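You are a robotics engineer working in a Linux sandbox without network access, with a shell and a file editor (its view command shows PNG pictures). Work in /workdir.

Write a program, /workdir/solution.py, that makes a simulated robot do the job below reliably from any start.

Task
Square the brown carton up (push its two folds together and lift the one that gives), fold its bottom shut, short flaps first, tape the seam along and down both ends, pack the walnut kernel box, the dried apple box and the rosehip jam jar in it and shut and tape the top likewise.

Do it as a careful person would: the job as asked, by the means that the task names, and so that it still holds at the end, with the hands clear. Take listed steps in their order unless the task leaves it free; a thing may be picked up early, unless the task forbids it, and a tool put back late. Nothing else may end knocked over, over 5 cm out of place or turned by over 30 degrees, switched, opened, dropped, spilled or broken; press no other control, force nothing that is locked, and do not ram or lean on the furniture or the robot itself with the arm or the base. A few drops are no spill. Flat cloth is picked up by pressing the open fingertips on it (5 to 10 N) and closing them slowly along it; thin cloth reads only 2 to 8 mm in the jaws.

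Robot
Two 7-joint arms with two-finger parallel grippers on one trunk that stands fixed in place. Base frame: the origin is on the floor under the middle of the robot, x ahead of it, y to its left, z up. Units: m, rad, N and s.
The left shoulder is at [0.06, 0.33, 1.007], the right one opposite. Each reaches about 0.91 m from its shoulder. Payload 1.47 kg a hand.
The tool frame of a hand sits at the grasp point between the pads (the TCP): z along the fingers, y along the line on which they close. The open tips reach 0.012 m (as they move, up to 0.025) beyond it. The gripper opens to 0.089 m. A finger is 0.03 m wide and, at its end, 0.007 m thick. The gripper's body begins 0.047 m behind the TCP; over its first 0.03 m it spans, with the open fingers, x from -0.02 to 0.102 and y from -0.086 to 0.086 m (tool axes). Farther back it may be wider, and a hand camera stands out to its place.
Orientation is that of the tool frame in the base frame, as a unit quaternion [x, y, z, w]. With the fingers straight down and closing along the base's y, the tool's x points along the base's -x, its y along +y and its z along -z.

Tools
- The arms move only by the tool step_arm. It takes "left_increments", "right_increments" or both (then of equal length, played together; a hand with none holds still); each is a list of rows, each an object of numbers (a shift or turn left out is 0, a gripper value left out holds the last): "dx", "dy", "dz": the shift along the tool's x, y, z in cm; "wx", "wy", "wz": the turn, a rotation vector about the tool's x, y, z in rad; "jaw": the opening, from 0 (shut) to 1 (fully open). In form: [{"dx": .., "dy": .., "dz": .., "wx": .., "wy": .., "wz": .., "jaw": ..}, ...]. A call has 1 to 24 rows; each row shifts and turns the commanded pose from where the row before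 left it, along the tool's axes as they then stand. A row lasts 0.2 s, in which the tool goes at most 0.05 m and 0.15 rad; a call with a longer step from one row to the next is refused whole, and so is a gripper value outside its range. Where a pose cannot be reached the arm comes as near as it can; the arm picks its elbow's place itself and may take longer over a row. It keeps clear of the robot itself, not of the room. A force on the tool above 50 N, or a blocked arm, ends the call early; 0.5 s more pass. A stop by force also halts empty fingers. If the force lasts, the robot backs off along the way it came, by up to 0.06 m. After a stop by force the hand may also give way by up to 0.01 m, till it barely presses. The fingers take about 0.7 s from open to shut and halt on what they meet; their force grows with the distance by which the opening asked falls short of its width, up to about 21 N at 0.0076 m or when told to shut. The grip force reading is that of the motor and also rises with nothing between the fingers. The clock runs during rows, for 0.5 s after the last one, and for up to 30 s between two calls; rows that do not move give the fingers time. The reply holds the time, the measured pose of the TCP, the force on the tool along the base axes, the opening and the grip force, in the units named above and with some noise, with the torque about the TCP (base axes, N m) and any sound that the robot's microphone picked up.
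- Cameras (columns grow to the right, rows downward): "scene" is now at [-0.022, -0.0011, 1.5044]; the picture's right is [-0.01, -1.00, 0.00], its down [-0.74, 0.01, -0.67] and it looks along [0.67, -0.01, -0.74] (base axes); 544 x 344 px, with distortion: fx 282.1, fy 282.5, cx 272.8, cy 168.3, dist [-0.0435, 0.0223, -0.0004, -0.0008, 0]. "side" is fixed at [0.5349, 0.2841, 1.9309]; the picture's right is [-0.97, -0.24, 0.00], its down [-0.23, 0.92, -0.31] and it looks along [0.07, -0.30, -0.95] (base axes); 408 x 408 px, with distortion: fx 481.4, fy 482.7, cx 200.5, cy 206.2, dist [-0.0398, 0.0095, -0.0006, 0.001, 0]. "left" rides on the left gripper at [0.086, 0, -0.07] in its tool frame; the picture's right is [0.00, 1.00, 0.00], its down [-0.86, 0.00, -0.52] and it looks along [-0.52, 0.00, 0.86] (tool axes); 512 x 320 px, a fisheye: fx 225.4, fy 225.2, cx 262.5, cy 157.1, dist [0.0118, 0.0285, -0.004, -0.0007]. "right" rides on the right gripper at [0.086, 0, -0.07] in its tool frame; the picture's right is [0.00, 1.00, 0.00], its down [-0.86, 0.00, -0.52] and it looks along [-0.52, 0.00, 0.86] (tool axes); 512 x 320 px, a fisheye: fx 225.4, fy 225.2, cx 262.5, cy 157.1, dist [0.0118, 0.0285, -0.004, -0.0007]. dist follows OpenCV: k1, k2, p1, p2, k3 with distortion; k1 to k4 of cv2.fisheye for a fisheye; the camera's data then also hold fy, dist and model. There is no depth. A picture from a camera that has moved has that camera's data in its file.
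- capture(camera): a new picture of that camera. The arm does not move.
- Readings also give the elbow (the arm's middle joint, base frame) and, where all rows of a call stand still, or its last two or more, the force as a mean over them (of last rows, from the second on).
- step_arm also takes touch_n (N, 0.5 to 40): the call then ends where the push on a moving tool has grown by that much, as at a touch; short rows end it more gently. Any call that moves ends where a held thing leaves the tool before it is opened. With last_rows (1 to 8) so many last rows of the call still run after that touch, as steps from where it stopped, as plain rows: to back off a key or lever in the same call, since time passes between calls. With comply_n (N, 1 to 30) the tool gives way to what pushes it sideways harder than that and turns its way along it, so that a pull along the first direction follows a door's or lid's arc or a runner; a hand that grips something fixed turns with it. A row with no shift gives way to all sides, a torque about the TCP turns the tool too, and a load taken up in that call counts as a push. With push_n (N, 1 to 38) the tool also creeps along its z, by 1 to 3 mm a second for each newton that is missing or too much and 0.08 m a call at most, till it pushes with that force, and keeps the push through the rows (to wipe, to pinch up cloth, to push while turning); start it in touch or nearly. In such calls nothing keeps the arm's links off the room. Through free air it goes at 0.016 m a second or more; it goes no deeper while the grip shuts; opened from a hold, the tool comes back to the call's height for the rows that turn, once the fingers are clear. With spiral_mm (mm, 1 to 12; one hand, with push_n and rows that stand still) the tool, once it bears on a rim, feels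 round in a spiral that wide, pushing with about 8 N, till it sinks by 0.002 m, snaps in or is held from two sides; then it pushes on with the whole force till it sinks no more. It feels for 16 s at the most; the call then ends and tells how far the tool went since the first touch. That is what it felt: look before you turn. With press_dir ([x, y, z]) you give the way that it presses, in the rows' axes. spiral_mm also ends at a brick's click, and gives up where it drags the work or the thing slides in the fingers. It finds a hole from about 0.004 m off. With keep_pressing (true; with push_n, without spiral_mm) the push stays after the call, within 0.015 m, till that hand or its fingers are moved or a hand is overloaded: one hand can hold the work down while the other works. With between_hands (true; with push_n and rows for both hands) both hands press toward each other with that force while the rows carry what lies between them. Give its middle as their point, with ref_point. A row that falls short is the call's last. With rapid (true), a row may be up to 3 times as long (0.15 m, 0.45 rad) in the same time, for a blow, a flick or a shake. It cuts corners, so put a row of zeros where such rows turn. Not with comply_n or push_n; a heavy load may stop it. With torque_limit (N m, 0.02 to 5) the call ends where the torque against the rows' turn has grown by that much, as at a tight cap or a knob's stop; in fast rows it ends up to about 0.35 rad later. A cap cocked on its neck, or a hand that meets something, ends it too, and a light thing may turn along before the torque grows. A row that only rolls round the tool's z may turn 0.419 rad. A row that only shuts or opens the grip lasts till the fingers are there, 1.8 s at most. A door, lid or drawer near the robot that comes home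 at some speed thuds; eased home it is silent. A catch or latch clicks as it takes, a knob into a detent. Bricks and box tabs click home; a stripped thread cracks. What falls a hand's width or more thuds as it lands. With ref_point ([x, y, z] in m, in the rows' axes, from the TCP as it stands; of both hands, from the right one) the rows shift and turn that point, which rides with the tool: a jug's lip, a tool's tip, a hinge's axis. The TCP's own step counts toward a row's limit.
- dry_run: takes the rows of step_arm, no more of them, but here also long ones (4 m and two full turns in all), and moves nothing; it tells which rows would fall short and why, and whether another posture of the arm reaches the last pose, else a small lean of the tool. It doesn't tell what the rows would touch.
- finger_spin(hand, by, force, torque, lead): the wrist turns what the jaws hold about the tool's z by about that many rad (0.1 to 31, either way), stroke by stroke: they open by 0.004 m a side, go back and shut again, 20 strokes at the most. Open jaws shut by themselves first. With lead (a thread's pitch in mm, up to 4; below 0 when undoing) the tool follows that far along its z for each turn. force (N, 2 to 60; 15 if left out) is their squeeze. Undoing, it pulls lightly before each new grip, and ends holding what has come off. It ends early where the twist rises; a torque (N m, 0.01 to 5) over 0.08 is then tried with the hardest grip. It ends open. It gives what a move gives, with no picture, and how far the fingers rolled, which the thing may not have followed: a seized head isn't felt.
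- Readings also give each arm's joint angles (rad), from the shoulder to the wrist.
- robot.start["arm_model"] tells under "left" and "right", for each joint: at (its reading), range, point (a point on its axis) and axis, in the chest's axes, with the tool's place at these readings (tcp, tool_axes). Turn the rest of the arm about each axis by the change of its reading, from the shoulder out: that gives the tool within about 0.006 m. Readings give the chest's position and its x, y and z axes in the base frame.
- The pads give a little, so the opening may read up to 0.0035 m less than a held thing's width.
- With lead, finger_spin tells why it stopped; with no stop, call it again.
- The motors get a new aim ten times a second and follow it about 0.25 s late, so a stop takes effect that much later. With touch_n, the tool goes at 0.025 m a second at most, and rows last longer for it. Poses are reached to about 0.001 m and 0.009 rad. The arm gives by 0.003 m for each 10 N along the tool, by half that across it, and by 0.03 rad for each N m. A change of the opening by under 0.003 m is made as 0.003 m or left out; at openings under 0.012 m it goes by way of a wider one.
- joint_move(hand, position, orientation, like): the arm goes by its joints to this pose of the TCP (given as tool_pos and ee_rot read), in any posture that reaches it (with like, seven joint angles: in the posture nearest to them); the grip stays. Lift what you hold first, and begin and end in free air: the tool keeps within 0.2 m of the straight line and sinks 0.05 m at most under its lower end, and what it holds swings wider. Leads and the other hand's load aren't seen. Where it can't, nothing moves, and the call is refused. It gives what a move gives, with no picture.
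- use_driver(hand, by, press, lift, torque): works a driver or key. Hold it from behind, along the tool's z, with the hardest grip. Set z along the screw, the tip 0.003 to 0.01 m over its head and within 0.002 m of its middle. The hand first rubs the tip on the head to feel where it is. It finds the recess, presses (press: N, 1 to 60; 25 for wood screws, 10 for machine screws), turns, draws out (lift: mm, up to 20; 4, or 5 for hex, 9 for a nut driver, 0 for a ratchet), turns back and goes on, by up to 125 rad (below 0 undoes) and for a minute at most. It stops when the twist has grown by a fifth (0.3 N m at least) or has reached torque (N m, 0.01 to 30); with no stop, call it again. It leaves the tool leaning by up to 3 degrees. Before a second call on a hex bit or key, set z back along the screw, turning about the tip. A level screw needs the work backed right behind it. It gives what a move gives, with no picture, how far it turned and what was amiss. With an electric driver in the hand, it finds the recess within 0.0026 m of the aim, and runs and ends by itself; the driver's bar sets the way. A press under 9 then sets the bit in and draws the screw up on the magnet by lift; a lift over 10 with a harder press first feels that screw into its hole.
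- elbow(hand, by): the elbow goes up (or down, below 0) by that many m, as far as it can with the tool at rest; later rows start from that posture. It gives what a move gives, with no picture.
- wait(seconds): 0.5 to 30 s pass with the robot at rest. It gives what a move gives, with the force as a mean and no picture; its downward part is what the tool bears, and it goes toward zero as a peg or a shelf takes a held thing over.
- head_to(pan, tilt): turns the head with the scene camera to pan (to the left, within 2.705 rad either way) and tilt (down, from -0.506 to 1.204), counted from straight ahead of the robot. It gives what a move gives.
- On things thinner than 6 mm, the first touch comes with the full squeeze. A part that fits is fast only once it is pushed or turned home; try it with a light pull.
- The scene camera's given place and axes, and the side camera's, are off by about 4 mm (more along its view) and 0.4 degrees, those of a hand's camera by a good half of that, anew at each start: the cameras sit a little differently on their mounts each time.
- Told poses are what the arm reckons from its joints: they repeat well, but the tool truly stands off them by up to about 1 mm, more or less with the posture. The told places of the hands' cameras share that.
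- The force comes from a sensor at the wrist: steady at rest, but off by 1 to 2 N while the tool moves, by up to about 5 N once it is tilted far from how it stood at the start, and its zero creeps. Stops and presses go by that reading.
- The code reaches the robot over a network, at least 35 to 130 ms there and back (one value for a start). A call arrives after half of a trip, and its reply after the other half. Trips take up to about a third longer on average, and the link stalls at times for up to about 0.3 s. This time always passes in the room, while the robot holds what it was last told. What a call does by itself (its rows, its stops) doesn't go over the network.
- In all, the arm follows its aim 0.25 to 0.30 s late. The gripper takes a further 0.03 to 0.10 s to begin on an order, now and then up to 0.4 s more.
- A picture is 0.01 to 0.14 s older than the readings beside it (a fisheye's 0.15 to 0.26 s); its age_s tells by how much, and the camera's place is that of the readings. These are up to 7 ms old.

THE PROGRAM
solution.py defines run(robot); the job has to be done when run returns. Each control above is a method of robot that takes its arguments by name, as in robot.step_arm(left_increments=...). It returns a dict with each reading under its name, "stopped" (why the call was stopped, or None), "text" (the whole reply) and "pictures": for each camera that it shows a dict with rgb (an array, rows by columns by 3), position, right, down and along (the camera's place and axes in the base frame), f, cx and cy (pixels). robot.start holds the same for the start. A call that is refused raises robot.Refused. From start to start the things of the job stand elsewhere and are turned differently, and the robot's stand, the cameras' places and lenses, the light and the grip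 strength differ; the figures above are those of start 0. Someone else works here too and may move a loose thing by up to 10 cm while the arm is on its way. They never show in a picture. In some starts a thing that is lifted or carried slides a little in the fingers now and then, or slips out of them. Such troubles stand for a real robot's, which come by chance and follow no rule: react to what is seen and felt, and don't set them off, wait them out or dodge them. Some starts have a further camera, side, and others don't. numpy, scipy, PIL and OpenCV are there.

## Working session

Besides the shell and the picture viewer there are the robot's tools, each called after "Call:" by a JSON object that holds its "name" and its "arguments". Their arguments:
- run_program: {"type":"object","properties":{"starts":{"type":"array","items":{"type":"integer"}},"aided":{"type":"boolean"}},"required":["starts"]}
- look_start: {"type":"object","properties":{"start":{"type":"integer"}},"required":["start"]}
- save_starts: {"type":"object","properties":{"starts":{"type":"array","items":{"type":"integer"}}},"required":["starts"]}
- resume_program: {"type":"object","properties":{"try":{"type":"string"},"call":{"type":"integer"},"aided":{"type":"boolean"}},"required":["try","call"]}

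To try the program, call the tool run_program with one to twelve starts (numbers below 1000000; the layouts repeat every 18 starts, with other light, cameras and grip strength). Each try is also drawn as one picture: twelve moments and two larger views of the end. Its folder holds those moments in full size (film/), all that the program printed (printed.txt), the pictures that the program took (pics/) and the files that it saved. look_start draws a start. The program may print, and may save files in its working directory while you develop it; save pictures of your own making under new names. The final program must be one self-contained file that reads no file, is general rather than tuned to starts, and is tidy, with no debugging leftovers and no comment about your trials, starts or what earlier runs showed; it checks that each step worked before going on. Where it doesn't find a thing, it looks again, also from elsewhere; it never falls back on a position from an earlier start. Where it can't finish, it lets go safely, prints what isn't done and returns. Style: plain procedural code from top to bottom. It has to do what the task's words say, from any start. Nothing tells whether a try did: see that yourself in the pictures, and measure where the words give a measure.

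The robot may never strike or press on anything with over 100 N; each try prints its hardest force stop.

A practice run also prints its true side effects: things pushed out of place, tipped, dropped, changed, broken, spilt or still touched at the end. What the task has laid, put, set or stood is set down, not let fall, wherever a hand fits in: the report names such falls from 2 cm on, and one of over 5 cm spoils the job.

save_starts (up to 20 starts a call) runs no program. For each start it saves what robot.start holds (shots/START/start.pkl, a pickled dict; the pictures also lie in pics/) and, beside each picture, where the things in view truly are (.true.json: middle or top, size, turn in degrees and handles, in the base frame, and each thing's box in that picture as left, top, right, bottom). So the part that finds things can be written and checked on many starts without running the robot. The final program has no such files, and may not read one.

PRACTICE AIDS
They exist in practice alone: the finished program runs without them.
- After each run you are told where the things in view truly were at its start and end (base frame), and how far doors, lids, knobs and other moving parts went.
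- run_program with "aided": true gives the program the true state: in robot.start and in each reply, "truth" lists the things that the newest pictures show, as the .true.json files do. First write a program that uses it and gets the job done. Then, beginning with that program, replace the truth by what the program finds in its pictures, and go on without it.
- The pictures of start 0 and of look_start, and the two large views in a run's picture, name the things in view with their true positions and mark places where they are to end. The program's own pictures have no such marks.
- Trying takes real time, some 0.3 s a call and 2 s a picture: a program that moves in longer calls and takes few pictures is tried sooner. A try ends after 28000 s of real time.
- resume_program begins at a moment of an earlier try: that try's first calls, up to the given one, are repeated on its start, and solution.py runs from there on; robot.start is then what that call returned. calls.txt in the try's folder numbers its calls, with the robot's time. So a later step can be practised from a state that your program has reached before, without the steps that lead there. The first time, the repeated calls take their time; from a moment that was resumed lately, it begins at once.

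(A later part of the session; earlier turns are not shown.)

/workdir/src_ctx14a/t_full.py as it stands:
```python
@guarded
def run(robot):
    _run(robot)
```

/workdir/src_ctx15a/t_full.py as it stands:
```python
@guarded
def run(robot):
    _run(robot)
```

Call:
{"name": "resume_program", "arguments": {"try": "112_start93", "call": 215, "aided": true}}

```text
start 93: the program ran to its end; ended at 794 s after 222 calls; force stops 0; side effects: none; picture: runs/120_start93/film.png
truly, at the start (base frame, m): brown carton middle [0.642, -0.224, 0.742], turned -78.0 degrees; walnut kernel box middle [0.756, 0.144, 0.769], turned -5.0 degrees; brown carton inside top [0.601, -0.232, 0.813], turned -78.0 degrees; dried apple box middle [0.747, 0.049, 0.767], turned 0.0 degrees; rosehip jam jar middle [0.764, 0.236, 0.781], turned 5.0 degrees; brown carton left bottom flap middle [0.558, -0.21, 0.748], turned to 0.0 degrees (shut 90.0, open 0.0); brown carton front bottom flap middle [0.56, -0.241, 0.742], turned to 0.0 degrees (shut 90.0, open 0.0); brown carton back bottom flap middle [0.588, -0.378, 0.751], turned to 0.0 degrees (shut 90.0, open 0.0); brown carton left wall middle [0.636, -0.194, 0.748], turned to 2.0 degrees (shut 90.0, open 0.0); brown carton back wall middle [0.67, -0.361, 0.751], turned to 178.0 degrees (shut 90.0, open 0.0)
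truly, at the end (base frame, m): brown carton middle [0.654, -0.143, 0.795], turned -39.0 degrees; walnut kernel box middle [0.666, -0.251, 0.769], turned -126.0 degrees; brown carton inside top [0.611, -0.198, 0.75], turned -39.0 degrees; dried apple box middle [0.554, -0.161, 0.767], turned -128.0 degrees; rosehip jam jar middle [0.615, -0.203, 0.777], turned 20.0 degrees; brown carton left top flap middle [0.53, -0.139, 0.872], turned to -1.3 degrees (shut 90.0, open 0.0); brown carton front top flap middle [0.653, -0.145, 0.878], turned to 0.1 degrees (shut 90.0, open 0.0); brown carton back top flap middle [0.55, -0.283, 0.857], turned to -55.3 degrees (shut 90.0, open 0.0); brown carton left wall middle [0.532, -0.137, 0.792], turned to 87.5 degrees (shut 90.0, open 0.0); brown carton right top flap middle [0.69, -0.266, 0.872], turned to -0.0 degrees (shut 90.0, open 0.0); brown carton back wall middle [0.57, -0.259, 0.79], turned to 92.5 degrees (shut 90.0, open 0.0); brown carton left bottom flap middle [0.562, -0.157, 0.748], turned to 89.6 degrees (shut 90.0, open 0.0); brown carton front bottom flap middle [0.633, -0.169, 0.745], turned to 89.1 degrees (shut 90.0, open 0.0); brown carton back bottom flap middle [0.593, -0.23, 0.742], turned to 88.1 degrees (shut 90.0, open 0.0); brown carton right wall middle [0.692, -0.264, 0.792], turned to 87.5 degrees (shut 90.0, open 0.0); brown carton right bottom flap middle [0.664, -0.242, 0.748], turned to 89.6 degrees (shut 90.0, open 0.0)
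truly, parts that move: brown carton left bottom flap turns from 90 (shut) to 0 (open) degrees: 0 at the start, 0 to 89.9 on the way, 89.6 at the end; brown carton front bottom flap turns from 90 (shut) to 0 (open) degrees: 0 at the start, 0 to 90.2 on the way, 89.1 at the end; brown carton back bottom flap turns from 90 (shut) to 0 (open) degrees: 0 at the start, 0 to 90.2 on the way, 88.1 at the end; brown carton left wall turns from 90 (shut) to 0 (open) degrees: 2 at the start, 2 to 87.5 on the way, 87.5 at the end; brown carton back wall turns from 90 (shut) to 0 (open) degrees: 178 at the start, 92.5 to 178 on the way, 92.5 at the end; brown carton left top flap turns from 90 (shut) to 0 (open) degrees: 0 at the start, -1.4 to 0 on the way, -1.3 at the end; brown carton right top flap turns from 90 (shut) to 0 (open) degrees: -0 at the start, -0 to -0 on the way, -0 at the end; brown carton back top flap turns from 90 (shut) to 0 (open) degrees: 1 at the start, -107.9 to 1 on the way, -55.3 at the end
#29 is walnut kernel box [0.756 0.144 0.769] -5.0 0
#31 sizes walnut kernel box [[0.757 0.143 0.749] -5.0 1.4] [[0.756 0.139 0.749] -5.0 1.106]
#31 pinch walnut kernel box 7 6 0
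Trying again, because the walnut kernel box slipped from the fingers.
#52 !! pack_goods:1857/attempt:481/withdraw:467 step_arm left hand out of reach, approached as far as the arm can: row 2 (row 2: joint 2, 6 at its end (1 is at the shoulder); short by 0.02 m and 0.0 rad) F [-1.000 0.0000 3.0] [-0.0000 -1.000 4.0]
#59 is walnut kernel box [0.621 0.293 0.760] 83.0 0
#61 sizes walnut kernel box [[0.621 0.293 0.744] 83.3 1.144] [[0.621 0.293 0.744] 84.1 1.026]
#61 pinch walnut kernel box 0 0 0
#63 UNSEEN pack_goods/pack/pick_up/room_wanted rosehip jam jar (0.831 0.238 0) q0.00 moved 60 err 67 3 -0.0 
#84 rest walnut kernel box 0.0048 [-1.5 1.000 0.300]
#92 pushed walnut kernel box [-0.800 0.500 0.100] [-0.0047 -0.0348]
#101 is dried apple box [0.747 0.0490 0.767] 1.000 0
#103 sizes dried apple box [[0.749 0.0485 0.749] 1.256 1.6] [[0.737 0.0555 0.749] -0.118 0.817]
#103 pinch dried apple box 7 6 0
Trying again, because the dried apple box slipped from the fingers.
#124 !! pack_goods:1857/attempt:481/withdraw:467 step_arm left hand out of reach, approached as far as the arm can: row 2 (row 2: joint 2, 6 at its end (1 is at the shoulder); short by 0.02 m and 0.0 rad) F [-1.000 0.0000 3.0] [0.0000 -1.000 2.0]
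#131 is dried apple box [0.612 0.292 0.758] 82.0 0
#133 sizes dried apple box [[0.613 0.293 0.744] -98.1 1.3] [[0.611 0.290 0.744] -98.0 0.952]
#133 pinch dried apple box 0 0 0
#135 UNSEEN pack_goods/pack/pick_up/room_wanted rosehip jam jar (0.748 0.119 0) q0.07 moved 189 err -16 -116 -0.0 
#149 !! pack_goods:1857/attempt:474/pack:1835 joint_move heard: thud stopped (left hand): the held thing left the tool; the commanded pose is now the measured one F [-1.000 1.000 -3.0] [0.0000 0.0000 1.000]
Trying again, because the dried apple box slipped from the fingers.
#153 is dried apple box [0.606 0.126 0.758] -5.0 0
#155 sizes dried apple box [[0.607 0.125 0.744] -184.7 1.6] [[0.601 0.132 0.744] -187.5 0.860]
#155 pinch dried apple box 0 0 0
#175 rest dried apple box 0.0066 [-0.900 0.300 -0.200]
#183 pushed dried apple box [-0.700 0.500 -0.700] [-0.0038 0.0335]
#192 is rosehip jam jar [0.764 0.236 0.781] 5.0 0
#192 pinch rosehip jam jar 0 6 0
#210 rest rosehip jam jar 0.0004 [-1.000 0.400 -2.1]
#220 DONE
```

```bash
cd /workdir; sed -i 's/    except link\[.robot.\].Refused as refusal:/    except link['"'"'robot'"'"'].Refused as refusal:/' src/a_core.py; python3 mk.py; python3 -m py_compile solution.py; python3 -m pyflakes solution.py 2>&1 | head; grep -n "note\b\|quiet\|verbose\|open(" solution.py | head; awk 'length > 124 {print FILENAME": "FNR": "length}' solution.py; cp solution.py tmp/clean_15a.py
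```

```text
1873 lines; longest 125 ; over 130: 0
python3.13: No module named pyflakes
1567:def hold_open(top, heading):
1829:    top, heading = attempt(HANDS, lambda: hold_open(*top_of(UPRIGHT)))
solution.py: 1305: 125
```

Call:
{"name": "run_program", "arguments": {"starts": [95,96,97,98,99,100,101,102,103,104]}}

```text
start 95: the program ran to its end; ended at 925 s after 493 calls; force stops 0; side effects: none; picture: runs/121_start95/film.png
truly, at the start (base frame, m): walnut kernel box middle [0.732, 0.186, 0.769], turned -136.0 degrees; brown carton inside top [0.632, -0.13, 0.813], turned -90.0 degrees; dried apple box middle [0.666, 0.253, 0.767], turned -130.0 degrees; rosehip jam jar middle [0.797, 0.12, 0.781], turned -126.0 degrees; brown carton left bottom flap middle [0.595, -0.1, 0.748], turned to 0.0 degrees (shut 90.0, open 0.0); brown carton front bottom flap middle [0.591, -0.13, 0.742], turned to 0.0 degrees (shut 90.0, open 0.0); brown carton back bottom flap middle [0.591, -0.27, 0.751], turned to 0.0 degrees (shut 90.0, open 0.0); brown carton left wall middle [0.674, -0.1, 0.748], turned to 2.0 degrees (shut 90.0, open 0.0); brown carton back wall middle [0.674, -0.27, 0.751], turned to 178.0 degrees (shut 90.0, open 0.0); produce board middle [0.73, 0.188, 0.744], turned -136.0 degrees; brown carton left top flap middle [0.754, -0.1, 0.748], turned to 0.0 degrees (shut 90.0, open 0.0); brown carton front top flap middle [0.758, -0.13, 0.742], turned to 0.0 degrees (shut 90.0, open 0.0)
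truly, at the end (base frame, m): brown carton middle [0.647, -0.142, 0.79], turned -37.0 degrees; walnut kernel box middle [0.664, -0.246, 0.767], turned 55.0 degrees; brown carton inside top [0.604, -0.199, 0.748], turned -37.0 degrees; dried apple box middle [0.546, -0.163, 0.765], turned -127.0 degrees; rosehip jam jar middle [0.61, -0.211, 0.777], turned 10.0 degrees; brown carton right top flap middle [0.658, -0.242, 0.834], turned to 90.0 degrees (shut 90.0, open 0.0); brown carton back top flap middle [0.586, -0.231, 0.838], turned to 90.1 degrees (shut 90.0, open 0.0); brown carton front top flap middle [0.626, -0.171, 0.838], turned to 90.3 degrees (shut 90.0, open 0.0); brown carton right wall middle [0.687, -0.263, 0.79], turned to 87.9 degrees (shut 90.0, open 0.0); brown carton left top flap middle [0.554, -0.16, 0.834], turned to 90.0 degrees (shut 90.0, open 0.0); brown carton back wall middle [0.564, -0.26, 0.79], turned to 92.1 degrees (shut 90.0, open 0.0); brown carton left wall middle [0.525, -0.139, 0.79], turned to 87.9 degrees (shut 90.0, open 0.0); brown carton back bottom flap middle [0.586, -0.231, 0.742], turned to 90.0 degrees (shut 90.0, open 0.0); brown carton front bottom flap middle [0.626, -0.171, 0.742], turned to 90.0 degrees (shut 90.0, open 0.0); blue tape gun middle [0.726, -0.464, 0.769], turned -1.0 degrees; brown carton left bottom flap middle [0.554, -0.16, 0.745], turned to 89.7 degrees (shut 90.0, open 0.0)
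truly, parts that move: brown carton left bottom flap turns from 90 (shut) to 0 (open) degrees: 0 at the start, 0 to 118.9 on the way, 89.7 at the end; brown carton front bottom flap turns from 90 (shut) to 0 (open) degrees: 0 at the start, -1.4 to 90.3 on the way, 90 at the end; brown carton back bottom flap turns from 90 (shut) to 0 (open) degrees: 0 at the start, -1.6 to 90.3 on the way, 90 at the end; brown carton left wall turns from 90 (shut) to 0 (open) degrees: 2 at the start, 2 to 135 on the way, 87.9 at the end; brown carton back wall turns from 90 (shut) to 0 (open) degrees: 178 at the start, 45 to 178 on the way, 92.1 at the end; brown carton left top flap turns from 90 (shut) to 0 (open) degrees: 0 at the start, -1.3 to 117.2 on the way, 90 at the end; brown carton front top flap turns from 90 (shut) to 0 (open) degrees: 0 at the start, -0.8 to 90.3 on the way, 90.3 at the end; brown carton back top flap turns from 90 (shut) to 0 (open) degrees: 0 at the start, -107.9 to 90.3 on the way, 90.1 at the end
The carton is packed and taped.

start 96: the program ran to its end; ended at 941 s after 487 calls; force stops 0; side effects: none; picture: runs/121_start96/film.png
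truly, at the start (base frame, m): brown carton middle [0.668, -0.169, 0.742], turned -85.0 degrees; walnut kernel box middle [0.72, 0.138, 0.769], turned 174.0 degrees; brown carton inside top [0.626, -0.172, 0.813], turned -85.0 degrees; dried apple box middle [0.73, 0.233, 0.767], turned 180.0 degrees; rosehip jam jar middle [0.71, 0.047, 0.781], turned -176.0 degrees; brown carton back bottom flap middle [0.596, -0.315, 0.751], turned to 0.0 degrees (shut 90.0, open 0.0); brown carton back wall middle [0.679, -0.308, 0.751], turned to 178.0 degrees (shut 90.0, open 0.0); brown carton front bottom flap middle [0.584, -0.175, 0.742], turned to 0.0 degrees (shut 90.0, open 0.0); brown carton left bottom flap middle [0.586, -0.145, 0.748], turned to 0.0 degrees (shut 90.0, open 0.0); blue tape gun middle [0.698, -0.497, 0.769], turned 4.0 degrees; brown carton back top flap middle [0.763, -0.301, 0.751], turned to 0.0 degrees (shut 90.0, open 0.0); brown carton left wall middle [0.666, -0.139, 0.748], turned to 2.0 degrees (shut 90.0, open 0.0); brown carton front top flap middle [0.752, -0.162, 0.742], turned to 0.0 degrees (shut 90.0, open 0.0); brown carton left top flap middle [0.745, -0.132, 0.748], turned to 0.0 degrees (shut 90.0, open 0.0)
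truly, at the end (base frame, m): brown carton middle [0.651, -0.143, 0.79], turned -37.0 degrees; walnut kernel box middle [0.664, -0.253, 0.767], turned 55.0 degrees; brown carton inside top [0.607, -0.2, 0.748], turned -37.0 degrees; dried apple box middle [0.548, -0.163, 0.765], turned 55.0 degrees; rosehip jam jar middle [0.61, -0.2, 0.775], turned -145.0 degrees; brown carton right top flap middle [0.661, -0.243, 0.834], turned to 90.0 degrees (shut 90.0, open 0.0); brown carton back top flap middle [0.59, -0.232, 0.838], turned to 90.2 degrees (shut 90.0, open 0.0); brown carton front top flap middle [0.629, -0.172, 0.838], turned to 90.3 degrees (shut 90.0, open 0.0); brown carton right wall middle [0.69, -0.264, 0.79], turned to 87.7 degrees (shut 90.0, open 0.0); brown carton left top flap middle [0.557, -0.161, 0.834], turned to 90.0 degrees (shut 90.0, open 0.0); brown carton back wall middle [0.568, -0.261, 0.79], turned to 92.3 degrees (shut 90.0, open 0.0); brown carton left wall middle [0.528, -0.14, 0.79], turned to 87.7 degrees (shut 90.0, open 0.0); brown carton back bottom flap middle [0.59, -0.232, 0.742], turned to 90.0 degrees (shut 90.0, open 0.0); brown carton front bottom flap middle [0.629, -0.172, 0.742], turned to 89.9 degrees (shut 90.0, open 0.0); brown carton left bottom flap middle [0.557, -0.161, 0.745], turned to 89.7 degrees (shut 90.0, open 0.0); blue tape gun middle [0.704, -0.5, 0.769], turned 3.0 degrees
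truly, parts that move: brown carton back bottom flap turns from 90 (shut) to 0 (open) degrees: 0 at the start, -1.6 to 90.3 on the way, 90 at the end; brown carton back wall turns from 90 (shut) to 0 (open) degrees: 178 at the start, 45 to 178 on the way, 92.3 at the end; brown carton front bottom flap turns from 90 (shut) to 0 (open) degrees: 0 at the start, -1.4 to 90.3 on the way, 89.9 at the end; brown carton left bottom flap turns from 90 (shut) to 0 (open) degrees: 0 at the start, 0 to 119.3 on the way, 89.7 at the end; brown carton back top flap turns from 90 (shut) to 0 (open) degrees: 0 at the start, -107.8 to 90.3 on the way, 90.2 at the end; brown carton left wall turns from 90 (shut) to 0 (open) degrees: 2 at the start, 2 to 135 on the way, 87.7 at the end; brown carton front top flap turns from 90 (shut) to 0 (open) degrees: 0 at the start, -0.4 to 90.3 on the way, 90.3 at the end; brown carton left top flap turns from 90 (shut) to 0 (open) degrees: 0 at the start, -7.2 to 116.7 on the way, 90 at the end
The carton is packed and taped.

start 97: the program ran to its end; ended at 1041 s after 540 calls; force stops 0; side effects: none; picture: runs/121_start97/film.png
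truly, at the start (base frame, m): walnut kernel box middle [0.816, 0.161, 0.769], turned 102.0 degrees; brown carton inside top [0.62, -0.181, 0.813], turned -85.0 degrees; dried apple box middle [0.909, 0.181, 0.767], turned 108.0 degrees; rosehip jam jar middle [0.726, 0.142, 0.781], turned 112.0 degrees; brown carton left bottom flap middle [0.58, -0.155, 0.748], turned to 0.0 degrees (shut 90.0, open 0.0); brown carton front bottom flap middle [0.579, -0.185, 0.742], turned to 0.0 degrees (shut 90.0, open 0.0); brown carton back bottom flap middle [0.591, -0.324, 0.751], turned to 0.0 degrees (shut 90.0, open 0.0); brown carton left wall middle [0.66, -0.148, 0.748], turned to 2.0 degrees (shut 90.0, open 0.0); brown carton back wall middle [0.675, -0.317, 0.751], turned to 178.0 degrees (shut 90.0, open 0.0); brown carton left top flap middle [0.739, -0.141, 0.748], turned to 0.0 degrees (shut 90.0, open 0.0); brown carton front top flap middle [0.746, -0.17, 0.742], turned to 0.0 degrees (shut 90.0, open 0.0)
truly, at the end (base frame, m): brown carton middle [0.649, -0.142, 0.79], turned -38.0 degrees; walnut kernel box middle [0.669, -0.24, 0.768], turned -125.0 degrees; brown carton inside top [0.605, -0.199, 0.748], turned -38.0 degrees; dried apple box middle [0.546, -0.165, 0.766], turned -127.0 degrees; rosehip jam jar middle [0.612, -0.201, 0.776], turned 134.0 degrees; brown carton right top flap middle [0.659, -0.242, 0.834], turned to 90.0 degrees (shut 90.0, open 0.0); brown carton back top flap middle [0.587, -0.231, 0.838], turned to 90.2 degrees (shut 90.0, open 0.0); brown carton front top flap middle [0.627, -0.17, 0.838], turned to 90.3 degrees (shut 90.0, open 0.0); brown carton right wall middle [0.688, -0.263, 0.79], turned to 87.6 degrees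 (shut 90.0, open 0.0); brown carton left top flap middle [0.556, -0.159, 0.834], turned to 90.0 degrees (shut 90.0, open 0.0); brown carton back wall middle [0.566, -0.259, 0.791], turned to 92.4 degrees (shut 90.0, open 0.0); brown carton left wall middle [0.526, -0.139, 0.79], turned to 87.6 degrees (shut 90.0, open 0.0); brown carton back bottom flap middle [0.587, -0.231, 0.742], turned to 89.7 degrees (shut 90.0, open 0.0); brown carton front bottom flap middle [0.627, -0.17, 0.742], turned to 89.7 degrees (shut 90.0, open 0.0); brown carton left bottom flap middle [0.555, -0.159, 0.746], turned to 89.6 degrees (shut 90.0, open 0.0); blue tape gun middle [0.696, -0.54, 0.769], turned -7.0 degrees
truly, parts that move: brown carton left bottom flap turns from 90 (shut) to 0 (open) degrees: 0 at the start, 0 to 119.1 on the way, 89.6 at the end; brown carton front bottom flap turns from 90 (shut) to 0 (open) degrees: 0 at the start, -1.5 to 90.3 on the way, 89.7 at the end; brown carton back bottom flap turns from 90 (shut) to 0 (open) degrees: 0 at the start, -1.5 to 90.3 on the way, 89.7 at the end; brown carton left wall turns from 90 (shut) to 0 (open) degrees: 2 at the start, 2 to 135 on the way, 87.6 at the end; brown carton back wall turns from 90 (shut) to 0 (open) degrees: 178 at the start, 45 to 178 on the way, 92.4 at the end; brown carton left top flap turns from 90 (shut) to 0 (open) degrees: 0 at the start, -2.3 to 117.9 on the way, 90 at the end; brown carton front top flap turns from 90 (shut) to 0 (open) degrees: 0 at the start, -0.8 to 90.3 on the way, 90.3 at the end; brown carton back top flap turns from 90 (shut) to 0 (open) degrees: 0 at the start, -107.7 to 90.4 on the way, 90.2 at the end
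The carton is packed and taped.

start 98: the program ran to its end; ended at 900 s after 490 calls; force stops 0; side effects: none; picture: runs/121_start98/film.png
truly, at the start (base frame, m): brown carton middle [0.632, -0.267, 0.742], turned -62.0 degrees; walnut kernel box middle [0.71, 0.066, 0.769], turned 35.0 degrees; brown carton inside top [0.594, -0.286, 0.813], turned -62.0 degrees; dried apple box middle [0.765, -0.012, 0.767], turned 40.0 degrees; rosehip jam jar middle [0.658, 0.142, 0.781], turned 45.0 degrees; brown carton left bottom flap middle [0.547, -0.277, 0.748], turned to 0.0 degrees (shut 90.0, open 0.0); brown carton front bottom flap middle [0.557, -0.306, 0.742], turned to 0.0 degrees (shut 90.0, open 0.0); brown carton left wall middle [0.618, -0.24, 0.748], turned to 2.0 degrees (shut 90.0, open 0.0)
truly, at the end (base frame, m): brown carton middle [0.658, -0.15, 0.79], turned -37.0 degrees; walnut kernel box middle [0.665, -0.267, 0.767], turned -126.0 degrees; brown carton inside top [0.615, -0.207, 0.748], turned -37.0 degrees; dried apple box middle [0.551, -0.179, 0.765], turned -123.0 degrees; rosehip jam jar middle [0.621, -0.213, 0.777], turned -21.0 degrees; brown carton right top flap middle [0.669, -0.25, 0.834], turned to 90.0 degrees (shut 90.0, open 0.0); brown carton back top flap middle [0.597, -0.239, 0.838], turned to 90.2 degrees (shut 90.0, open 0.0); brown carton front top flap middle [0.637, -0.178, 0.838], turned to 90.3 degrees (shut 90.0, open 0.0); brown carton right wall middle [0.698, -0.27, 0.79], turned to 87.7 degrees (shut 90.0, open 0.0); brown carton left top flap middle [0.565, -0.167, 0.834], turned to 90.0 degrees (shut 90.0, open 0.0); brown carton back wall middle [0.575, -0.267,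 0.79], turned to 92.3 degrees (shut 90.0, open 0.0); brown carton left wall middle [0.536, -0.146, 0.79], turned to 87.7 degrees (shut 90.0, open 0.0); brown carton back bottom flap middle [0.597, -0.239, 0.742], turned to 90.0 degrees (shut 90.0, open 0.0); brown carton front bottom flap middle [0.637, -0.178, 0.742], turned to 90.0 degrees (shut 90.0, open 0.0); brown carton left bottom flap middle [0.565, -0.167, 0.745], turned to 89.7 degrees (shut 90.0, open 0.0); carton leaflet middle [1.066, -0.272, 0.873], turned -93.0 degrees
truly, parts that move: brown carton left bottom flap turns from 90 (shut) to 0 (open) degrees: 0 at the start, 0 to 119.6 on the way, 89.7 at the end; brown carton front bottom flap turns from 90 (shut) to 0 (open) degrees: 0 at the start, -1.5 to 90.3 on the way, 90 at the end; brown carton left wall turns from 90 (shut) to 0 (open) degrees: 2 at the start, 2 to 135 on the way, 87.7 at the end; brown carton back bottom flap turns from 90 (shut) to 0 (open) degrees: 0 at the start, -1.6 to 90.3 on the way, 90 at the end; brown carton back wall turns from 90 (shut) to 0 (open) degrees: 178 at the start, 45 to 178 on the way, 92.3 at the end; brown carton back top flap turns from 90 (shut) to 0 (open) degrees: 0 at the start, -107.6 to 90.4 on the way, 90.2 at the end; brown carton front top flap turns from 90 (shut) to 0 (open) degrees: 0 at the start, -0.5 to 90.3 on the way, 90.3 at the end; brown carton left top flap turns from 90 (shut) to 0 (open) degrees: 0 at the start, -1.5 to 116.9 on the way, 90 at the end
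The carton is packed and taped.

start 99: the program ran to its end; ended at 911 s after 473 calls; force stops 0; side effects: none; picture: runs/121_start99/film.png
truly, at the start (base frame, m): brown carton middle [0.664, -0.219, 0.742], turned -97.0 degrees; walnut kernel box middle [0.778, 0.159, 0.769], turned -14.0 degrees; brown carton inside top [0.622, -0.213, 0.813], turned -97.0 degrees; dried apple box middle [0.755, 0.067, 0.767], turned -9.0 degrees; rosehip jam jar middle [0.801, 0.249, 0.781], turned -4.0 degrees; brown carton back bottom flap middle [0.563, -0.347, 0.751], turned to 0.0 degrees (shut 90.0, open 0.0); brown carton front bottom flap middle [0.581, -0.208, 0.742], turned to 0.0 degrees (shut 90.0, open 0.0); brown carton left bottom flap middle [0.588, -0.178, 0.748], turned to 0.0 degrees (shut 90.0, open 0.0); brown carton back wall middle [0.646, -0.357, 0.751], turned to 178.0 degrees (shut 90.0, open 0.0); brown carton left wall middle [0.668, -0.189, 0.748], turned to 2.0 degrees (shut 90.0, open 0.0); brown carton back top flap middle [0.729, -0.368, 0.751], turned to 0.0 degrees (shut 90.0, open 0.0); brown carton front top flap middle [0.747, -0.229, 0.742], turned to 0.0 degrees (shut 90.0, open 0.0); brown carton left top flap middle [0.747, -0.199, 0.748], turned to 0.0 degrees (shut 90.0, open 0.0); produce board middle [0.777, 0.157, 0.744], turned -14.0 degrees
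truly, at the end (base frame, m): brown carton middle [0.646, -0.142, 0.79], turned -38.0 degrees; walnut kernel box middle [0.664, -0.243, 0.767], turned -126.0 degrees; brown carton inside top [0.601, -0.199, 0.748], turned -38.0 degrees; dried apple box middle [0.55, -0.161, 0.765], turned -129.0 degrees; rosehip jam jar middle [0.619, -0.195, 0.777], turned -123.0 degrees; brown carton right top flap middle [0.655, -0.242, 0.834], turned to 90.0 degrees (shut 90.0, open 0.0); brown carton back top flap middle [0.584, -0.231, 0.838], turned to 90.1 degrees (shut 90.0, open 0.0); brown carton front top flap middle [0.624, -0.17, 0.838], turned to 90.3 degrees (shut 90.0, open 0.0); brown carton right wall middle [0.684, -0.263, 0.79], turned to 87.7 degrees (shut 90.0, open 0.0); brown carton left top flap middle [0.552, -0.159, 0.834], turned to 90.0 degrees (shut 90.0, open 0.0); brown carton back wall middle [0.562, -0.259, 0.79], turned to 92.3 degrees (shut 90.0, open 0.0); brown carton left wall middle [0.523, -0.138, 0.79], turned to 87.7 degrees (shut 90.0, open 0.0); brown carton back bottom flap middle [0.584, -0.231, 0.742], turned to 90.0 degrees (shut 90.0, open 0.0); brown carton front bottom flap middle [0.624, -0.17, 0.742], turned to 90.0 degrees (shut 90.0, open 0.0); brown carton left bottom flap middle [0.552, -0.159, 0.745], turned to 89.7 degrees (shut 90.0, open 0.0); blue tape gun middle [0.73, -0.55, 0.769], turned -10.0 degrees
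truly, parts that move: brown carton back bottom flap turns from 90 (shut) to 0 (open) degrees: 0 at the start, -1.5 to 90.4 on the way, 90 at the end; brown carton front bottom flap turns from 90 (shut) to 0 (open) degrees: 0 at the start, -1.5 to 90.3 on the way, 90 at the end; brown carton left bottom flap turns from 90 (shut) to 0 (open) degrees: 0 at the start, 0 to 119.5 on the way, 89.7 at the end; brown carton back wall turns from 90 (shut) to 0 (open) degrees: 178 at the start, 45 to 178 on the way, 92.3 at the end; brown carton left wall turns from 90 (shut) to 0 (open) degrees: 2 at the start, 2 to 135 on the way, 87.7 at the end; brown carton back top flap turns from 90 (shut) to 0 (open) degrees: 0 at the start, -107.8 to 90.3 on the way, 90.1 at the end; brown carton front top flap turns from 90 (shut) to 0 (open) degrees: 0 at the start, -0.9 to 90.3 on the way, 90.3 at the end; brown carton left top flap turns from 90 (shut) to 0 (open) degrees: 0 at the start, -0.9 to 117.7 on the way, 90 at the end
The carton is packed and taped.

start 100: the program ran to its end; ended at 470 s after 245 calls; force stops 0; side effects: none; picture: runs/121_start100/film.png
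truly, at the start (base frame, m): walnut kernel box middle [0.664, 0.128, 0.769], turned -82.0 degrees; brown carton inside top [0.627, -0.187, 0.813], turned -110.0 degrees; dried apple box middle [0.57, 0.114, 0.767], turned -76.0 degrees; rosehip jam jar middle [0.755, 0.141, 0.781], turned -72.0 degrees; brown carton back bottom flap middle [0.541, -0.305, 0.751], turned to 0.0 degrees (shut 90.0, open 0.0); brown carton front bottom flap middle [0.588, -0.173, 0.742], turned to 0.0 degrees (shut 90.0, open 0.0); brown carton left bottom flap middle [0.602, -0.146, 0.748], turned to 0.0 degrees (shut 90.0, open 0.0); brown carton back wall middle [0.62, -0.333, 0.751], turned to 178.0 degrees (shut 90.0, open 0.0); brown carton left wall middle [0.677, -0.172, 0.748], turned to 2.0 degrees (shut 90.0, open 0.0); produce board middle [0.661, 0.127, 0.744], turned -82.0 degrees; brown carton back top flap middle [0.699, -0.361, 0.751], turned to 0.0 degrees (shut 90.0, open 0.0); brown carton left top flap middle [0.752, -0.199, 0.748], turned to 0.0 degrees (shut 90.0, open 0.0); brown carton front top flap middle [0.746, -0.229, 0.742], turned to 0.0 degrees (shut 90.0, open 0.0)
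truly, at the end (base frame, m): brown carton middle [0.546, -0.251, 0.859], turned -44.0 degrees; walnut kernel box middle [0.664, 0.128, 0.769], turned -82.0 degrees; brown carton inside top [0.596, -0.199, 0.901], turned -44.0 degrees; dried apple box middle [0.57, 0.114, 0.767], turned -76.0 degrees; rosehip jam jar middle [0.755, 0.141, 0.781], turned -72.0 degrees; brown carton left bottom flap middle [0.549, -0.155, 0.904], turned to 88.0 degrees (shut 90.0, open 0.0); brown carton front bottom flap middle [0.565, -0.231, 0.929], turned to 52.6 degrees (shut 90.0, open 0.0); brown carton back bottom flap middle [0.628, -0.17, 0.929], turned to 52.3 degrees (shut 90.0, open 0.0); brown carton left wall middle [0.524, -0.13, 0.859], turned to 88.5 degrees (shut 90.0, open 0.0); brown carton right bottom flap middle [0.645, -0.246, 0.904], turned to 88.0 degrees (shut 90.0, open 0.0); brown carton back wall middle [0.648, -0.15, 0.859], turned to 91.5 degrees (shut 90.0, open 0.0); brown carton left top flap middle [0.524, -0.13, 0.779], turned to 1.4 degrees (shut 90.0, open 0.0); brown carton right wall middle [0.67, -0.271, 0.859], turned to 88.5 degrees (shut 90.0, open 0.0); blue tape gun middle [0.709, -0.553, 0.769], turned -15.0 degrees; brown carton front top flap middle [0.545, -0.251, 0.775], turned to -0.8 degrees (shut 90.0, open 0.0); brown carton back top flap middle [0.647, -0.151, 0.775], turned to 1.3 degrees (shut 90.0, open 0.0)
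truly, parts that move: brown carton back bottom flap turns from 90 (shut) to 0 (open) degrees: 0 at the start, -1.6 to 90.3 on the way, 52.3 at the end; brown carton front bottom flap turns from 90 (shut) to 0 (open) degrees: 0 at the start, -1.4 to 90.3 on the way, 52.6 at the end; brown carton left bottom flap turns from 90 (shut) to 0 (open) degrees: 0 at the start, 0 to 119.6 on the way, 88 at the end; brown carton back wall turns from 90 (shut) to 0 (open) degrees: 178 at the start, 45 to 178 on the way, 91.5 at the end; brown carton left wall turns from 90 (shut) to 0 (open) degrees: 2 at the start, 2 to 135 on the way, 88.5 at the end; brown carton back top flap turns from 90 (shut) to 0 (open) degrees: 0 at the start, 0 to 3.5 on the way, 1.3 at the end; brown carton left top flap turns from 90 (shut) to 0 (open) degrees: 0 at the start, 0 to 1.4 on the way, 1.4 at the end; brown carton front top flap turns from 90 (shut) to 0 (open) degrees: 0 at the start, -1 to 1.1 on the way, -0.8 at the end
Trying again, because the tape gun does not sit right in the hand.
Trying again, because the tape gun does not sit right in the hand.
Trying again, because the tape gun is no longer where it was.
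Trying again, because the tape gun does not sit right in the hand.
Trying again, because the tape gun is no longer where it was.
Stopping, because the tape gun does not sit right in the hand. Not done: taping the bottom, turning the carton over, packing the goods, shutting the top, taping the top.
Trying again, because the tape gun is no longer where it was.

start 101: the program ran to its end; ended at 919 s after 475 calls; force stops 0; side effects: none; picture: runs/121_start101/film.png
truly, at the start (base frame, m): walnut kernel box middle [0.696, 0.218, 0.769], turned -149.0 degrees; brown carton inside top [0.629, -0.14, 0.813], turned -81.0 degrees; dried apple box middle [0.647, 0.3, 0.767], turned -144.0 degrees; rosehip jam jar middle [0.744, 0.139, 0.781], turned -139.0 degrees; brown carton front bottom flap middle [0.588, -0.146, 0.742], turned to 0.0 degrees (shut 90.0, open 0.0); brown carton left bottom flap middle [0.587, -0.116, 0.748], turned to 0.0 degrees (shut 90.0, open 0.0); brown carton back bottom flap middle [0.61, -0.284, 0.751], turned to 0.0 degrees (shut 90.0, open 0.0); brown carton left wall middle [0.666, -0.103, 0.748], turned to 2.0 degrees (shut 90.0, open 0.0); brown carton back wall middle [0.693, -0.271, 0.751], turned to 178.0 degrees (shut 90.0, open 0.0); brown carton left top flap middle [0.745, -0.09, 0.748], turned to 0.0 degrees (shut 90.0, open 0.0); brown carton front top flap middle [0.753, -0.119, 0.742], turned to 0.0 degrees (shut 90.0, open 0.0); brown carton back top flap middle [0.776, -0.258, 0.751], turned to 0.0 degrees (shut 90.0, open 0.0); produce board middle [0.695, 0.221, 0.744], turned -149.0 degrees; blue tape gun middle [0.707, -0.477, 0.769], turned -10.0 degrees
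truly, at the end (base frame, m): brown carton middle [0.655, -0.15, 0.79], turned -37.0 degrees; walnut kernel box middle [0.667, -0.259, 0.767], turned 55.0 degrees; brown carton inside top [0.611, -0.207, 0.748], turned -37.0 degrees; dried apple box middle [0.552, -0.17, 0.765], turned 55.0 degrees; rosehip jam jar middle [0.617, -0.213, 0.777], turned 65.0 degrees; brown carton right top flap middle [0.665, -0.249, 0.834], turned to 90.0 degrees (shut 90.0, open 0.0); brown carton back top flap middle [0.593, -0.238, 0.838], turned to 90.1 degrees (shut 90.0, open 0.0); brown carton front top flap middle [0.633, -0.178, 0.838], turned to 90.3 degrees (shut 90.0, open 0.0); brown carton right wall middle [0.694, -0.27, 0.79], turned to 87.8 degrees (shut 90.0, open 0.0); brown carton left top flap middle [0.561, -0.167, 0.834], turned to 90.0 degrees (shut 90.0, open 0.0); brown carton back wall middle [0.571, -0.267, 0.79], turned to 92.2 degrees (shut 90.0, open 0.0); brown carton left wall middle [0.532, -0.146, 0.79], turned to 87.8 degrees (shut 90.0, open 0.0); brown carton back bottom flap middle [0.593, -0.238, 0.742], turned to 90.0 degrees (shut 90.0, open 0.0); brown carton front bottom flap middle [0.633, -0.178, 0.742], turned to 90.0 degrees (shut 90.0, open 0.0); blue tape gun middle [0.713, -0.48, 0.769], turned -10.0 degrees; brown carton left bottom flap middle [0.561, -0.167, 0.745], turned to 89.7 degrees (shut 90.0, open 0.0)
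truly, parts that move: brown carton front bottom flap turns from 90 (shut) to 0 (open) degrees: 0 at the start, -1.4 to 90.3 on the way, 90 at the end; brown carton left bottom flap turns from 90 (shut) to 0 (open) degrees: 0 at the start, 0 to 117.6 on the way, 89.7 at the end; brown carton back bottom flap turns from 90 (shut) to 0 (open) degrees: 0 at the start, -1.6 to 90.3 on the way, 90 at the end; brown carton left wall turns from 90 (shut) to 0 (open) degrees: 2 at the start, 2 to 135 on the way, 87.8 at the end; brown carton back wall turns from 90 (shut) to 0 (open) degrees: 178 at the start, 45 to 178 on the way, 92.2 at the end; brown carton left top flap turns from 90 (shut) to 0 (open) degrees: 0 at the start, -3.8 to 116.8 on the way, 90 at the end; brown carton front top flap turns from 90 (shut) to 0 (open) degrees: 0 at the start, -0.4 to 90.3 on the way, 90.3 at the end; brown carton back top flap turns from 90 (shut) to 0 (open) degrees: 0 at the start, -107.7 to 90.3 on the way, 90.1 at the end
The carton is packed and taped.

start 102: the program ran to its end; ended at 939 s after 505 calls; force stops 0; side effects: none; picture: runs/121_start102/film.png
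truly, at the start (base frame, m): walnut kernel box middle [0.711, 0.032, 0.769], turned -99.0 degrees; brown carton inside top [0.612, -0.195, 0.813], turned -94.0 degrees; dried apple box middle [0.617, 0.048, 0.767], turned -94.0 degrees; rosehip jam jar middle [0.802, 0.018, 0.781], turned -89.0 degrees; brown carton back bottom flap middle [0.562, -0.333, 0.751], turned to 0.0 degrees (shut 90.0, open 0.0); brown carton front bottom flap middle [0.57, -0.193, 0.742], turned to 0.0 degrees (shut 90.0, open 0.0); brown carton left bottom flap middle [0.576, -0.163, 0.748], turned to 0.0 degrees (shut 90.0, open 0.0); brown carton back wall middle [0.645, -0.338, 0.751], turned to 178.0 degrees (shut 90.0, open 0.0); brown carton left wall middle [0.656, -0.168, 0.748], turned to 2.0 degrees (shut 90.0, open 0.0); brown carton back top flap middle [0.729, -0.343, 0.751], turned to 0.0 degrees (shut 90.0, open 0.0); brown carton front top flap middle [0.738, -0.203, 0.742], turned to 0.0 degrees (shut 90.0, open 0.0); brown carton left top flap middle [0.736, -0.173, 0.748], turned to 0.0 degrees (shut 90.0, open 0.0); blue tape gun middle [0.689, -0.515, 0.769], turned -6.0 degrees
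truly, at the end (base frame, m): brown carton middle [0.653, -0.147, 0.79], turned -38.0 degrees; walnut kernel box middle [0.667, -0.254, 0.767], turned 55.0 degrees; brown carton inside top [0.609, -0.204, 0.748], turned -38.0 degrees; dried apple box middle [0.551, -0.165, 0.765], turned -125.0 degrees; rosehip jam jar middle [0.611, -0.213, 0.777], turned 35.0 degrees; brown carton right top flap middle [0.663, -0.247, 0.834], turned to 90.0 degrees (shut 90.0, open 0.0); brown carton back top flap middle [0.592, -0.236, 0.838], turned to 90.2 degrees (shut 90.0, open 0.0); brown carton front top flap middle [0.631, -0.175, 0.838], turned to 90.3 degrees (shut 90.0, open 0.0); brown carton right wall middle [0.692, -0.268, 0.79], turned to 87.7 degrees (shut 90.0, open 0.0); brown carton left top flap middle [0.56, -0.164, 0.834], turned to 90.0 degrees (shut 90.0, open 0.0); brown carton back wall middle [0.57, -0.264, 0.79], turned to 92.3 degrees (shut 90.0, open 0.0); brown carton left wall middle [0.531, -0.143, 0.79], turned to 87.7 degrees (shut 90.0, open 0.0); brown carton back bottom flap middle [0.592, -0.236, 0.742], turned to 90.0 degrees (shut 90.0, open 0.0); brown carton front bottom flap middle [0.631, -0.175, 0.742], turned to 90.0 degrees (shut 90.0, open 0.0); brown carton left bottom flap middle [0.56, -0.164, 0.745], turned to 89.7 degrees (shut 90.0, open 0.0); blue tape gun middle [0.693, -0.52, 0.769], turned -8.0 degrees
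truly, parts that move: brown carton back bottom flap turns from 90 (shut) to 0 (open) degrees: 0 at the start, -1.6 to 90.3 on the way, 90 at the end; brown carton front bottom flap turns from 90 (shut) to 0 (open) degrees: 0 at the start, -1.5 to 90.3 on the way, 90 at the end; brown carton left bottom flap turns from 90 (shut) to 0 (open) degrees: 0 at the start, 0 to 118.8 on the way, 89.7 at the end; brown carton back wall turns from 90 (shut) to 0 (open) degrees: 178 at the start, 45 to 178 on the way, 92.3 at the end; brown carton left wall turns from 90 (shut) to 0 (open) degrees: 2 at the start, 2 to 135 on the way, 87.7 at the end; brown carton back top flap turns from 90 (shut) to 0 (open) degrees: 0 at the start, -107.9 to 90.3 on the way, 90.2 at the end; brown carton front top flap turns from 90 (shut) to 0 (open) degrees: 0 at the start, -0.8 to 90.3 on the way, 90.3 at the end; brown carton left top flap turns from 90 (shut) to 0 (open) degrees: 0 at the start, -5.6 to 117.1 on the way, 90 at the end
The carton is packed and taped.

start 103: the program ran to its end; ended at 1294 s after 664 calls; force stops 0; side effects: none; picture: runs/121_start103/film.png
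truly, at the start (base frame, m): brown carton middle [0.652, -0.193, 0.742], turned -72.0 degrees; walnut kernel box middle [0.712, 0.088, 0.769], turned -12.0 degrees; brown carton inside top [0.612, -0.206, 0.813], turned -72.0 degrees; dried apple box middle [0.693, -0.005, 0.767], turned -6.0 degrees; rosehip jam jar middle [0.731, 0.178, 0.781], turned -2.0 degrees; brown carton back bottom flap middle [0.617, -0.352, 0.751], turned to 0.0 degrees (shut 90.0, open 0.0); brown carton front bottom flap middle [0.572, -0.219, 0.742], turned to 0.0 degrees (shut 90.0, open 0.0); brown carton back wall middle [0.696, -0.325, 0.751], turned to 178.0 degrees (shut 90.0, open 0.0); brown carton left bottom flap middle [0.567, -0.189, 0.748], turned to 0.0 degrees (shut 90.0, open 0.0); brown carton left wall middle [0.643, -0.164, 0.748], turned to 2.0 degrees (shut 90.0, open 0.0); brown carton back top flap middle [0.776, -0.299, 0.751], turned to 0.0 degrees (shut 90.0, open 0.0); produce board middle [0.711, 0.085, 0.744], turned -12.0 degrees; brown carton front top flap middle [0.732, -0.166, 0.742], turned to 0.0 degrees (shut 90.0, open 0.0); brown carton left top flap middle [0.718, -0.139, 0.748], turned to 0.0 degrees (shut 90.0, open 0.0); blue tape gun middle [0.74, -0.549, 0.769], turned -16.0 degrees
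truly, at the end (base frame, m): brown carton middle [0.647, -0.138, 0.79], turned -37.0 degrees; walnut kernel box middle [0.663, -0.244, 0.767], turned -125.0 degrees; brown carton inside top [0.604, -0.195, 0.748], turned -37.0 degrees; dried apple box middle [0.548, -0.159, 0.765], turned -128.0 degrees; rosehip jam jar middle [0.614, -0.206, 0.778], turned -160.0 degrees; brown carton right top flap middle [0.658, -0.238, 0.834], turned to 90.0 degrees (shut 90.0, open 0.0); brown carton back top flap middle [0.586, -0.227, 0.838], turned to 90.1 degrees (shut 90.0, open 0.0); brown carton front top flap middle [0.626, -0.166, 0.838], turned to 90.3 degrees (shut 90.0, open 0.0); brown carton right wall middle [0.687, -0.258, 0.79], turned to 87.7 degrees (shut 90.0, open 0.0); brown carton left top flap middle [0.554, -0.156, 0.834], turned to 90.0 degrees (shut 90.0, open 0.0); brown carton back wall middle [0.565, -0.256, 0.79], turned to 92.3 degrees (shut 90.0, open 0.0); brown carton left wall middle [0.525, -0.136, 0.79], turned to 87.7 degrees (shut 90.0, open 0.0); brown carton back bottom flap middle [0.586, -0.227, 0.742], turned to 89.9 degrees (shut 90.0, open 0.0); brown carton front bottom flap middle [0.626, -0.166, 0.742], turned to 89.9 degrees (shut 90.0, open 0.0); brown carton left bottom flap middle [0.554, -0.156, 0.746], turned to 89.7 degrees (shut 90.0, open 0.0); blue tape gun middle [0.745, -0.548, 0.769], turned -18.0 degrees
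truly, parts that move: brown carton back bottom flap turns from 90 (shut) to 0 (open) degrees: 0 at the start, -1.6 to 90.4 on the way, 89.9 at the end; brown carton front bottom flap turns from 90 (shut) to 0 (open) degrees: 0 at the start, -1.4 to 90.3 on the way, 89.9 at the end; brown carton back wall turns from 90 (shut) to 0 (open) degrees: 178 at the start, 45 to 178 on the way, 92.3 at the end; brown carton left bottom flap turns from 90 (shut) to 0 (open) degrees: 0 at the start, 0 to 119.2 on the way, 89.7 at the end; brown carton left wall turns from 90 (shut) to 0 (open) degrees: 2 at the start, 2 to 135 on the way, 87.7 at the end; brown carton back top flap turns from 90 (shut) to 0 (open) degrees: 0 at the start, -107.3 to 90.3 on the way, 90.1 at the end; brown carton front top flap turns from 90 (shut) to 0 (open) degrees: 0 at the start, -0.4 to 90.3 on the way, 90.3 at the end; brown carton left top flap turns from 90 (shut) to 0 (open) degrees: 0 at the start, -1.1 to 117.2 on the way, 90 at the end
Trying again, because the roller does not bear on the carton.
Taping again, because the tape has a gap.
The carton is packed and taped.

start 104: the program ran to its end; ended at 987 s after 536 calls; force stops 0; side effects: none; picture: runs/121_start104/film.png
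truly, at the start (base frame, m): brown carton middle [0.646, -0.122, 0.742], turned -89.0 degrees; walnut kernel box middle [0.65, 0.152, 0.769], turned -28.0 degrees; brown carton inside top [0.604, -0.123, 0.813], turned -89.0 degrees; dried apple box middle [0.606, 0.067, 0.767], turned -22.0 degrees; rosehip jam jar middle [0.693, 0.233, 0.781], turned -18.0 degrees; brown carton back bottom flap middle [0.565, -0.264, 0.751], turned to 0.0 degrees (shut 90.0, open 0.0); brown carton front bottom flap middle [0.562, -0.124, 0.742], turned to 0.0 degrees (shut 90.0, open 0.0); brown carton left bottom flap middle [0.565, -0.094, 0.748], turned to 0.0 degrees (shut 90.0, open 0.0); brown carton back wall middle [0.649, -0.262, 0.751], turned to 178.0 degrees (shut 90.0, open 0.0); brown carton left wall middle [0.645, -0.092, 0.748], turned to 2.0 degrees (shut 90.0, open 0.0); brown carton back top flap middle [0.733, -0.26, 0.751], turned to 0.0 degrees (shut 90.0, open 0.0); brown carton front top flap middle [0.73, -0.12, 0.742], turned to 0.0 degrees (shut 90.0, open 0.0); brown carton left top flap middle [0.725, -0.09, 0.748], turned to 0.0 degrees (shut 90.0, open 0.0); produce board middle [0.649, 0.149, 0.744], turned -28.0 degrees; blue tape gun middle [0.719, -0.51, 0.769], turned 0.0 degrees
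truly, at the end (base frame, m): brown carton middle [0.651, -0.138, 0.79], turned -36.0 degrees; walnut kernel box middle [0.666, -0.246, 0.767], turned -124.0 degrees; brown carton inside top [0.608, -0.196, 0.748], turned -36.0 degrees; dried apple box middle [0.552, -0.163, 0.765], turned -126.0 degrees; rosehip jam jar middle [0.609, -0.21, 0.777], turned -4.0 degrees; brown carton right top flap middle [0.663, -0.238, 0.834], turned to 90.0 degrees (shut 90.0, open 0.0); brown carton back top flap middle [0.59, -0.228, 0.838], turned to 90.2 degrees (shut 90.0, open 0.0); brown carton front top flap middle [0.629, -0.167, 0.838], turned to 90.3 degrees (shut 90.0, open 0.0); brown carton right wall middle [0.692, -0.258, 0.79], turned to 88.0 degrees (shut 90.0, open 0.0); brown carton left top flap middle [0.557, -0.158, 0.834], turned to 90.0 degrees (shut 90.0, open 0.0); brown carton back wall middle [0.569, -0.257, 0.79], turned to 92.0 degrees (shut 90.0, open 0.0); brown carton left wall middle [0.528, -0.137, 0.79], turned to 88.0 degrees (shut 90.0, open 0.0); brown carton back bottom flap middle [0.59, -0.228, 0.742], turned to 90.0 degrees (shut 90.0, open 0.0); brown carton front bottom flap middle [0.629, -0.167, 0.742], turned to 90.0 degrees (shut 90.0, open 0.0); brown carton left bottom flap middle [0.557, -0.158, 0.745], turned to 89.7 degrees (shut 90.0, open 0.0); blue tape gun middle [0.709, -0.513, 0.769], turned -2.0 degrees
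truly, parts that move: brown carton back bottom flap turns from 90 (shut) to 0 (open) degrees: 0 at the start, -1.6 to 90.3 on the way, 90 at the end; brown carton front bottom flap turns from 90 (shut) to 0 (open) degrees: 0 at the start, -1.4 to 90.3 on the way, 90 at the end; brown carton left bottom flap turns from 90 (shut) to 0 (open) degrees: 0 at the start, 0 to 119.4 on the way, 89.7 at the end; brown carton back wall turns from 90 (shut) to 0 (open) degrees: 178 at the start, 45 to 178 on the way, 92 at the end; brown carton left wall turns from 90 (shut) to 0 (open) degrees: 2 at the start, 2 to 135 on the way, 88 at the end; brown carton back top flap turns from 90 (shut) to 0 (open) degrees: 0 at the start, -107.7 to 90.4 on the way, 90.2 at the end; brown carton front top flap turns from 90 (shut) to 0 (open) degrees: 0 at the start, -1.2 to 90.3 on the way, 90.3 at the end; brown carton left top flap turns from 90 (shut) to 0 (open) degrees: 0 at the start, -0.5 to 118.5 on the way, 90 at the end
Trying again, because the left fingertips did not get down beside the fold.
Trying again, because the dried apple box slipped from the fingers.
Trying again, because the rosehip jam jar slipped from the fingers.
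The carton is packed and taped.
```

```bash
cd /workdir; ls runs/121_start100/pics | grep png | tr '\n' ' '; echo; cat tmp/q.py; cp src/t_full.py src/t.py; sh b.sh; grep -n "capture" runs/121_start100/calls.txt | awk '{print $1}' | tr '\n' ' '
```

```text
000_left.png 000_right.png 000_scene.png 000_side.png 016_scene.png 021_right.png 031_left.png 032_right.png 078_left.png 084_left.png 098_left.png 108_left.png 109_right.png 116_left.png 117_right.png 141_left.png 142_right.png 145_right.png 150_right.png 154_right.png 159_right.png 172_right.png 175_right.png 180_right.png 184_right.png 189_right.png 201_right.png 206_right.png 211_right.png 215_right.png 220_right.png 232_right.png 237_right.png 241_right.png 246_right.png 250_right.png 264_right.png 270_right.png 274_right.png 278_right.png 284_right.png 
import sys,cv2; sys.path.insert(0,'/workdir/tmp')
from d import *
# q.py RUN_start H cols name...
ims=[]
for n in sys.argv[4:]:
    im=cv2.imread('/workdir/runs/%s/pics/%s.png'%(sys.argv[1],n))[...,::-1].copy(); cv2.putText(im,n,(3,16),0,0.55,(255,255,0),1); ims.append(im)
sheet(ims,int(sys.argv[3]),int(sys.argv[2]))
13:13 17:17 25:25 26:26 62:62 67:67 78:78 86:86 87:87 93:93 94:94 114:114 115:115 118:118 122:122 126:126 130:130 141:141 144:144 148:148 152:152 156:156 167:167 172:172 176:176 180:180 184:184 195:195 200:200 204:204 208:208 212:212 225:225 230:230 234:234 238:238 243:243 
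```

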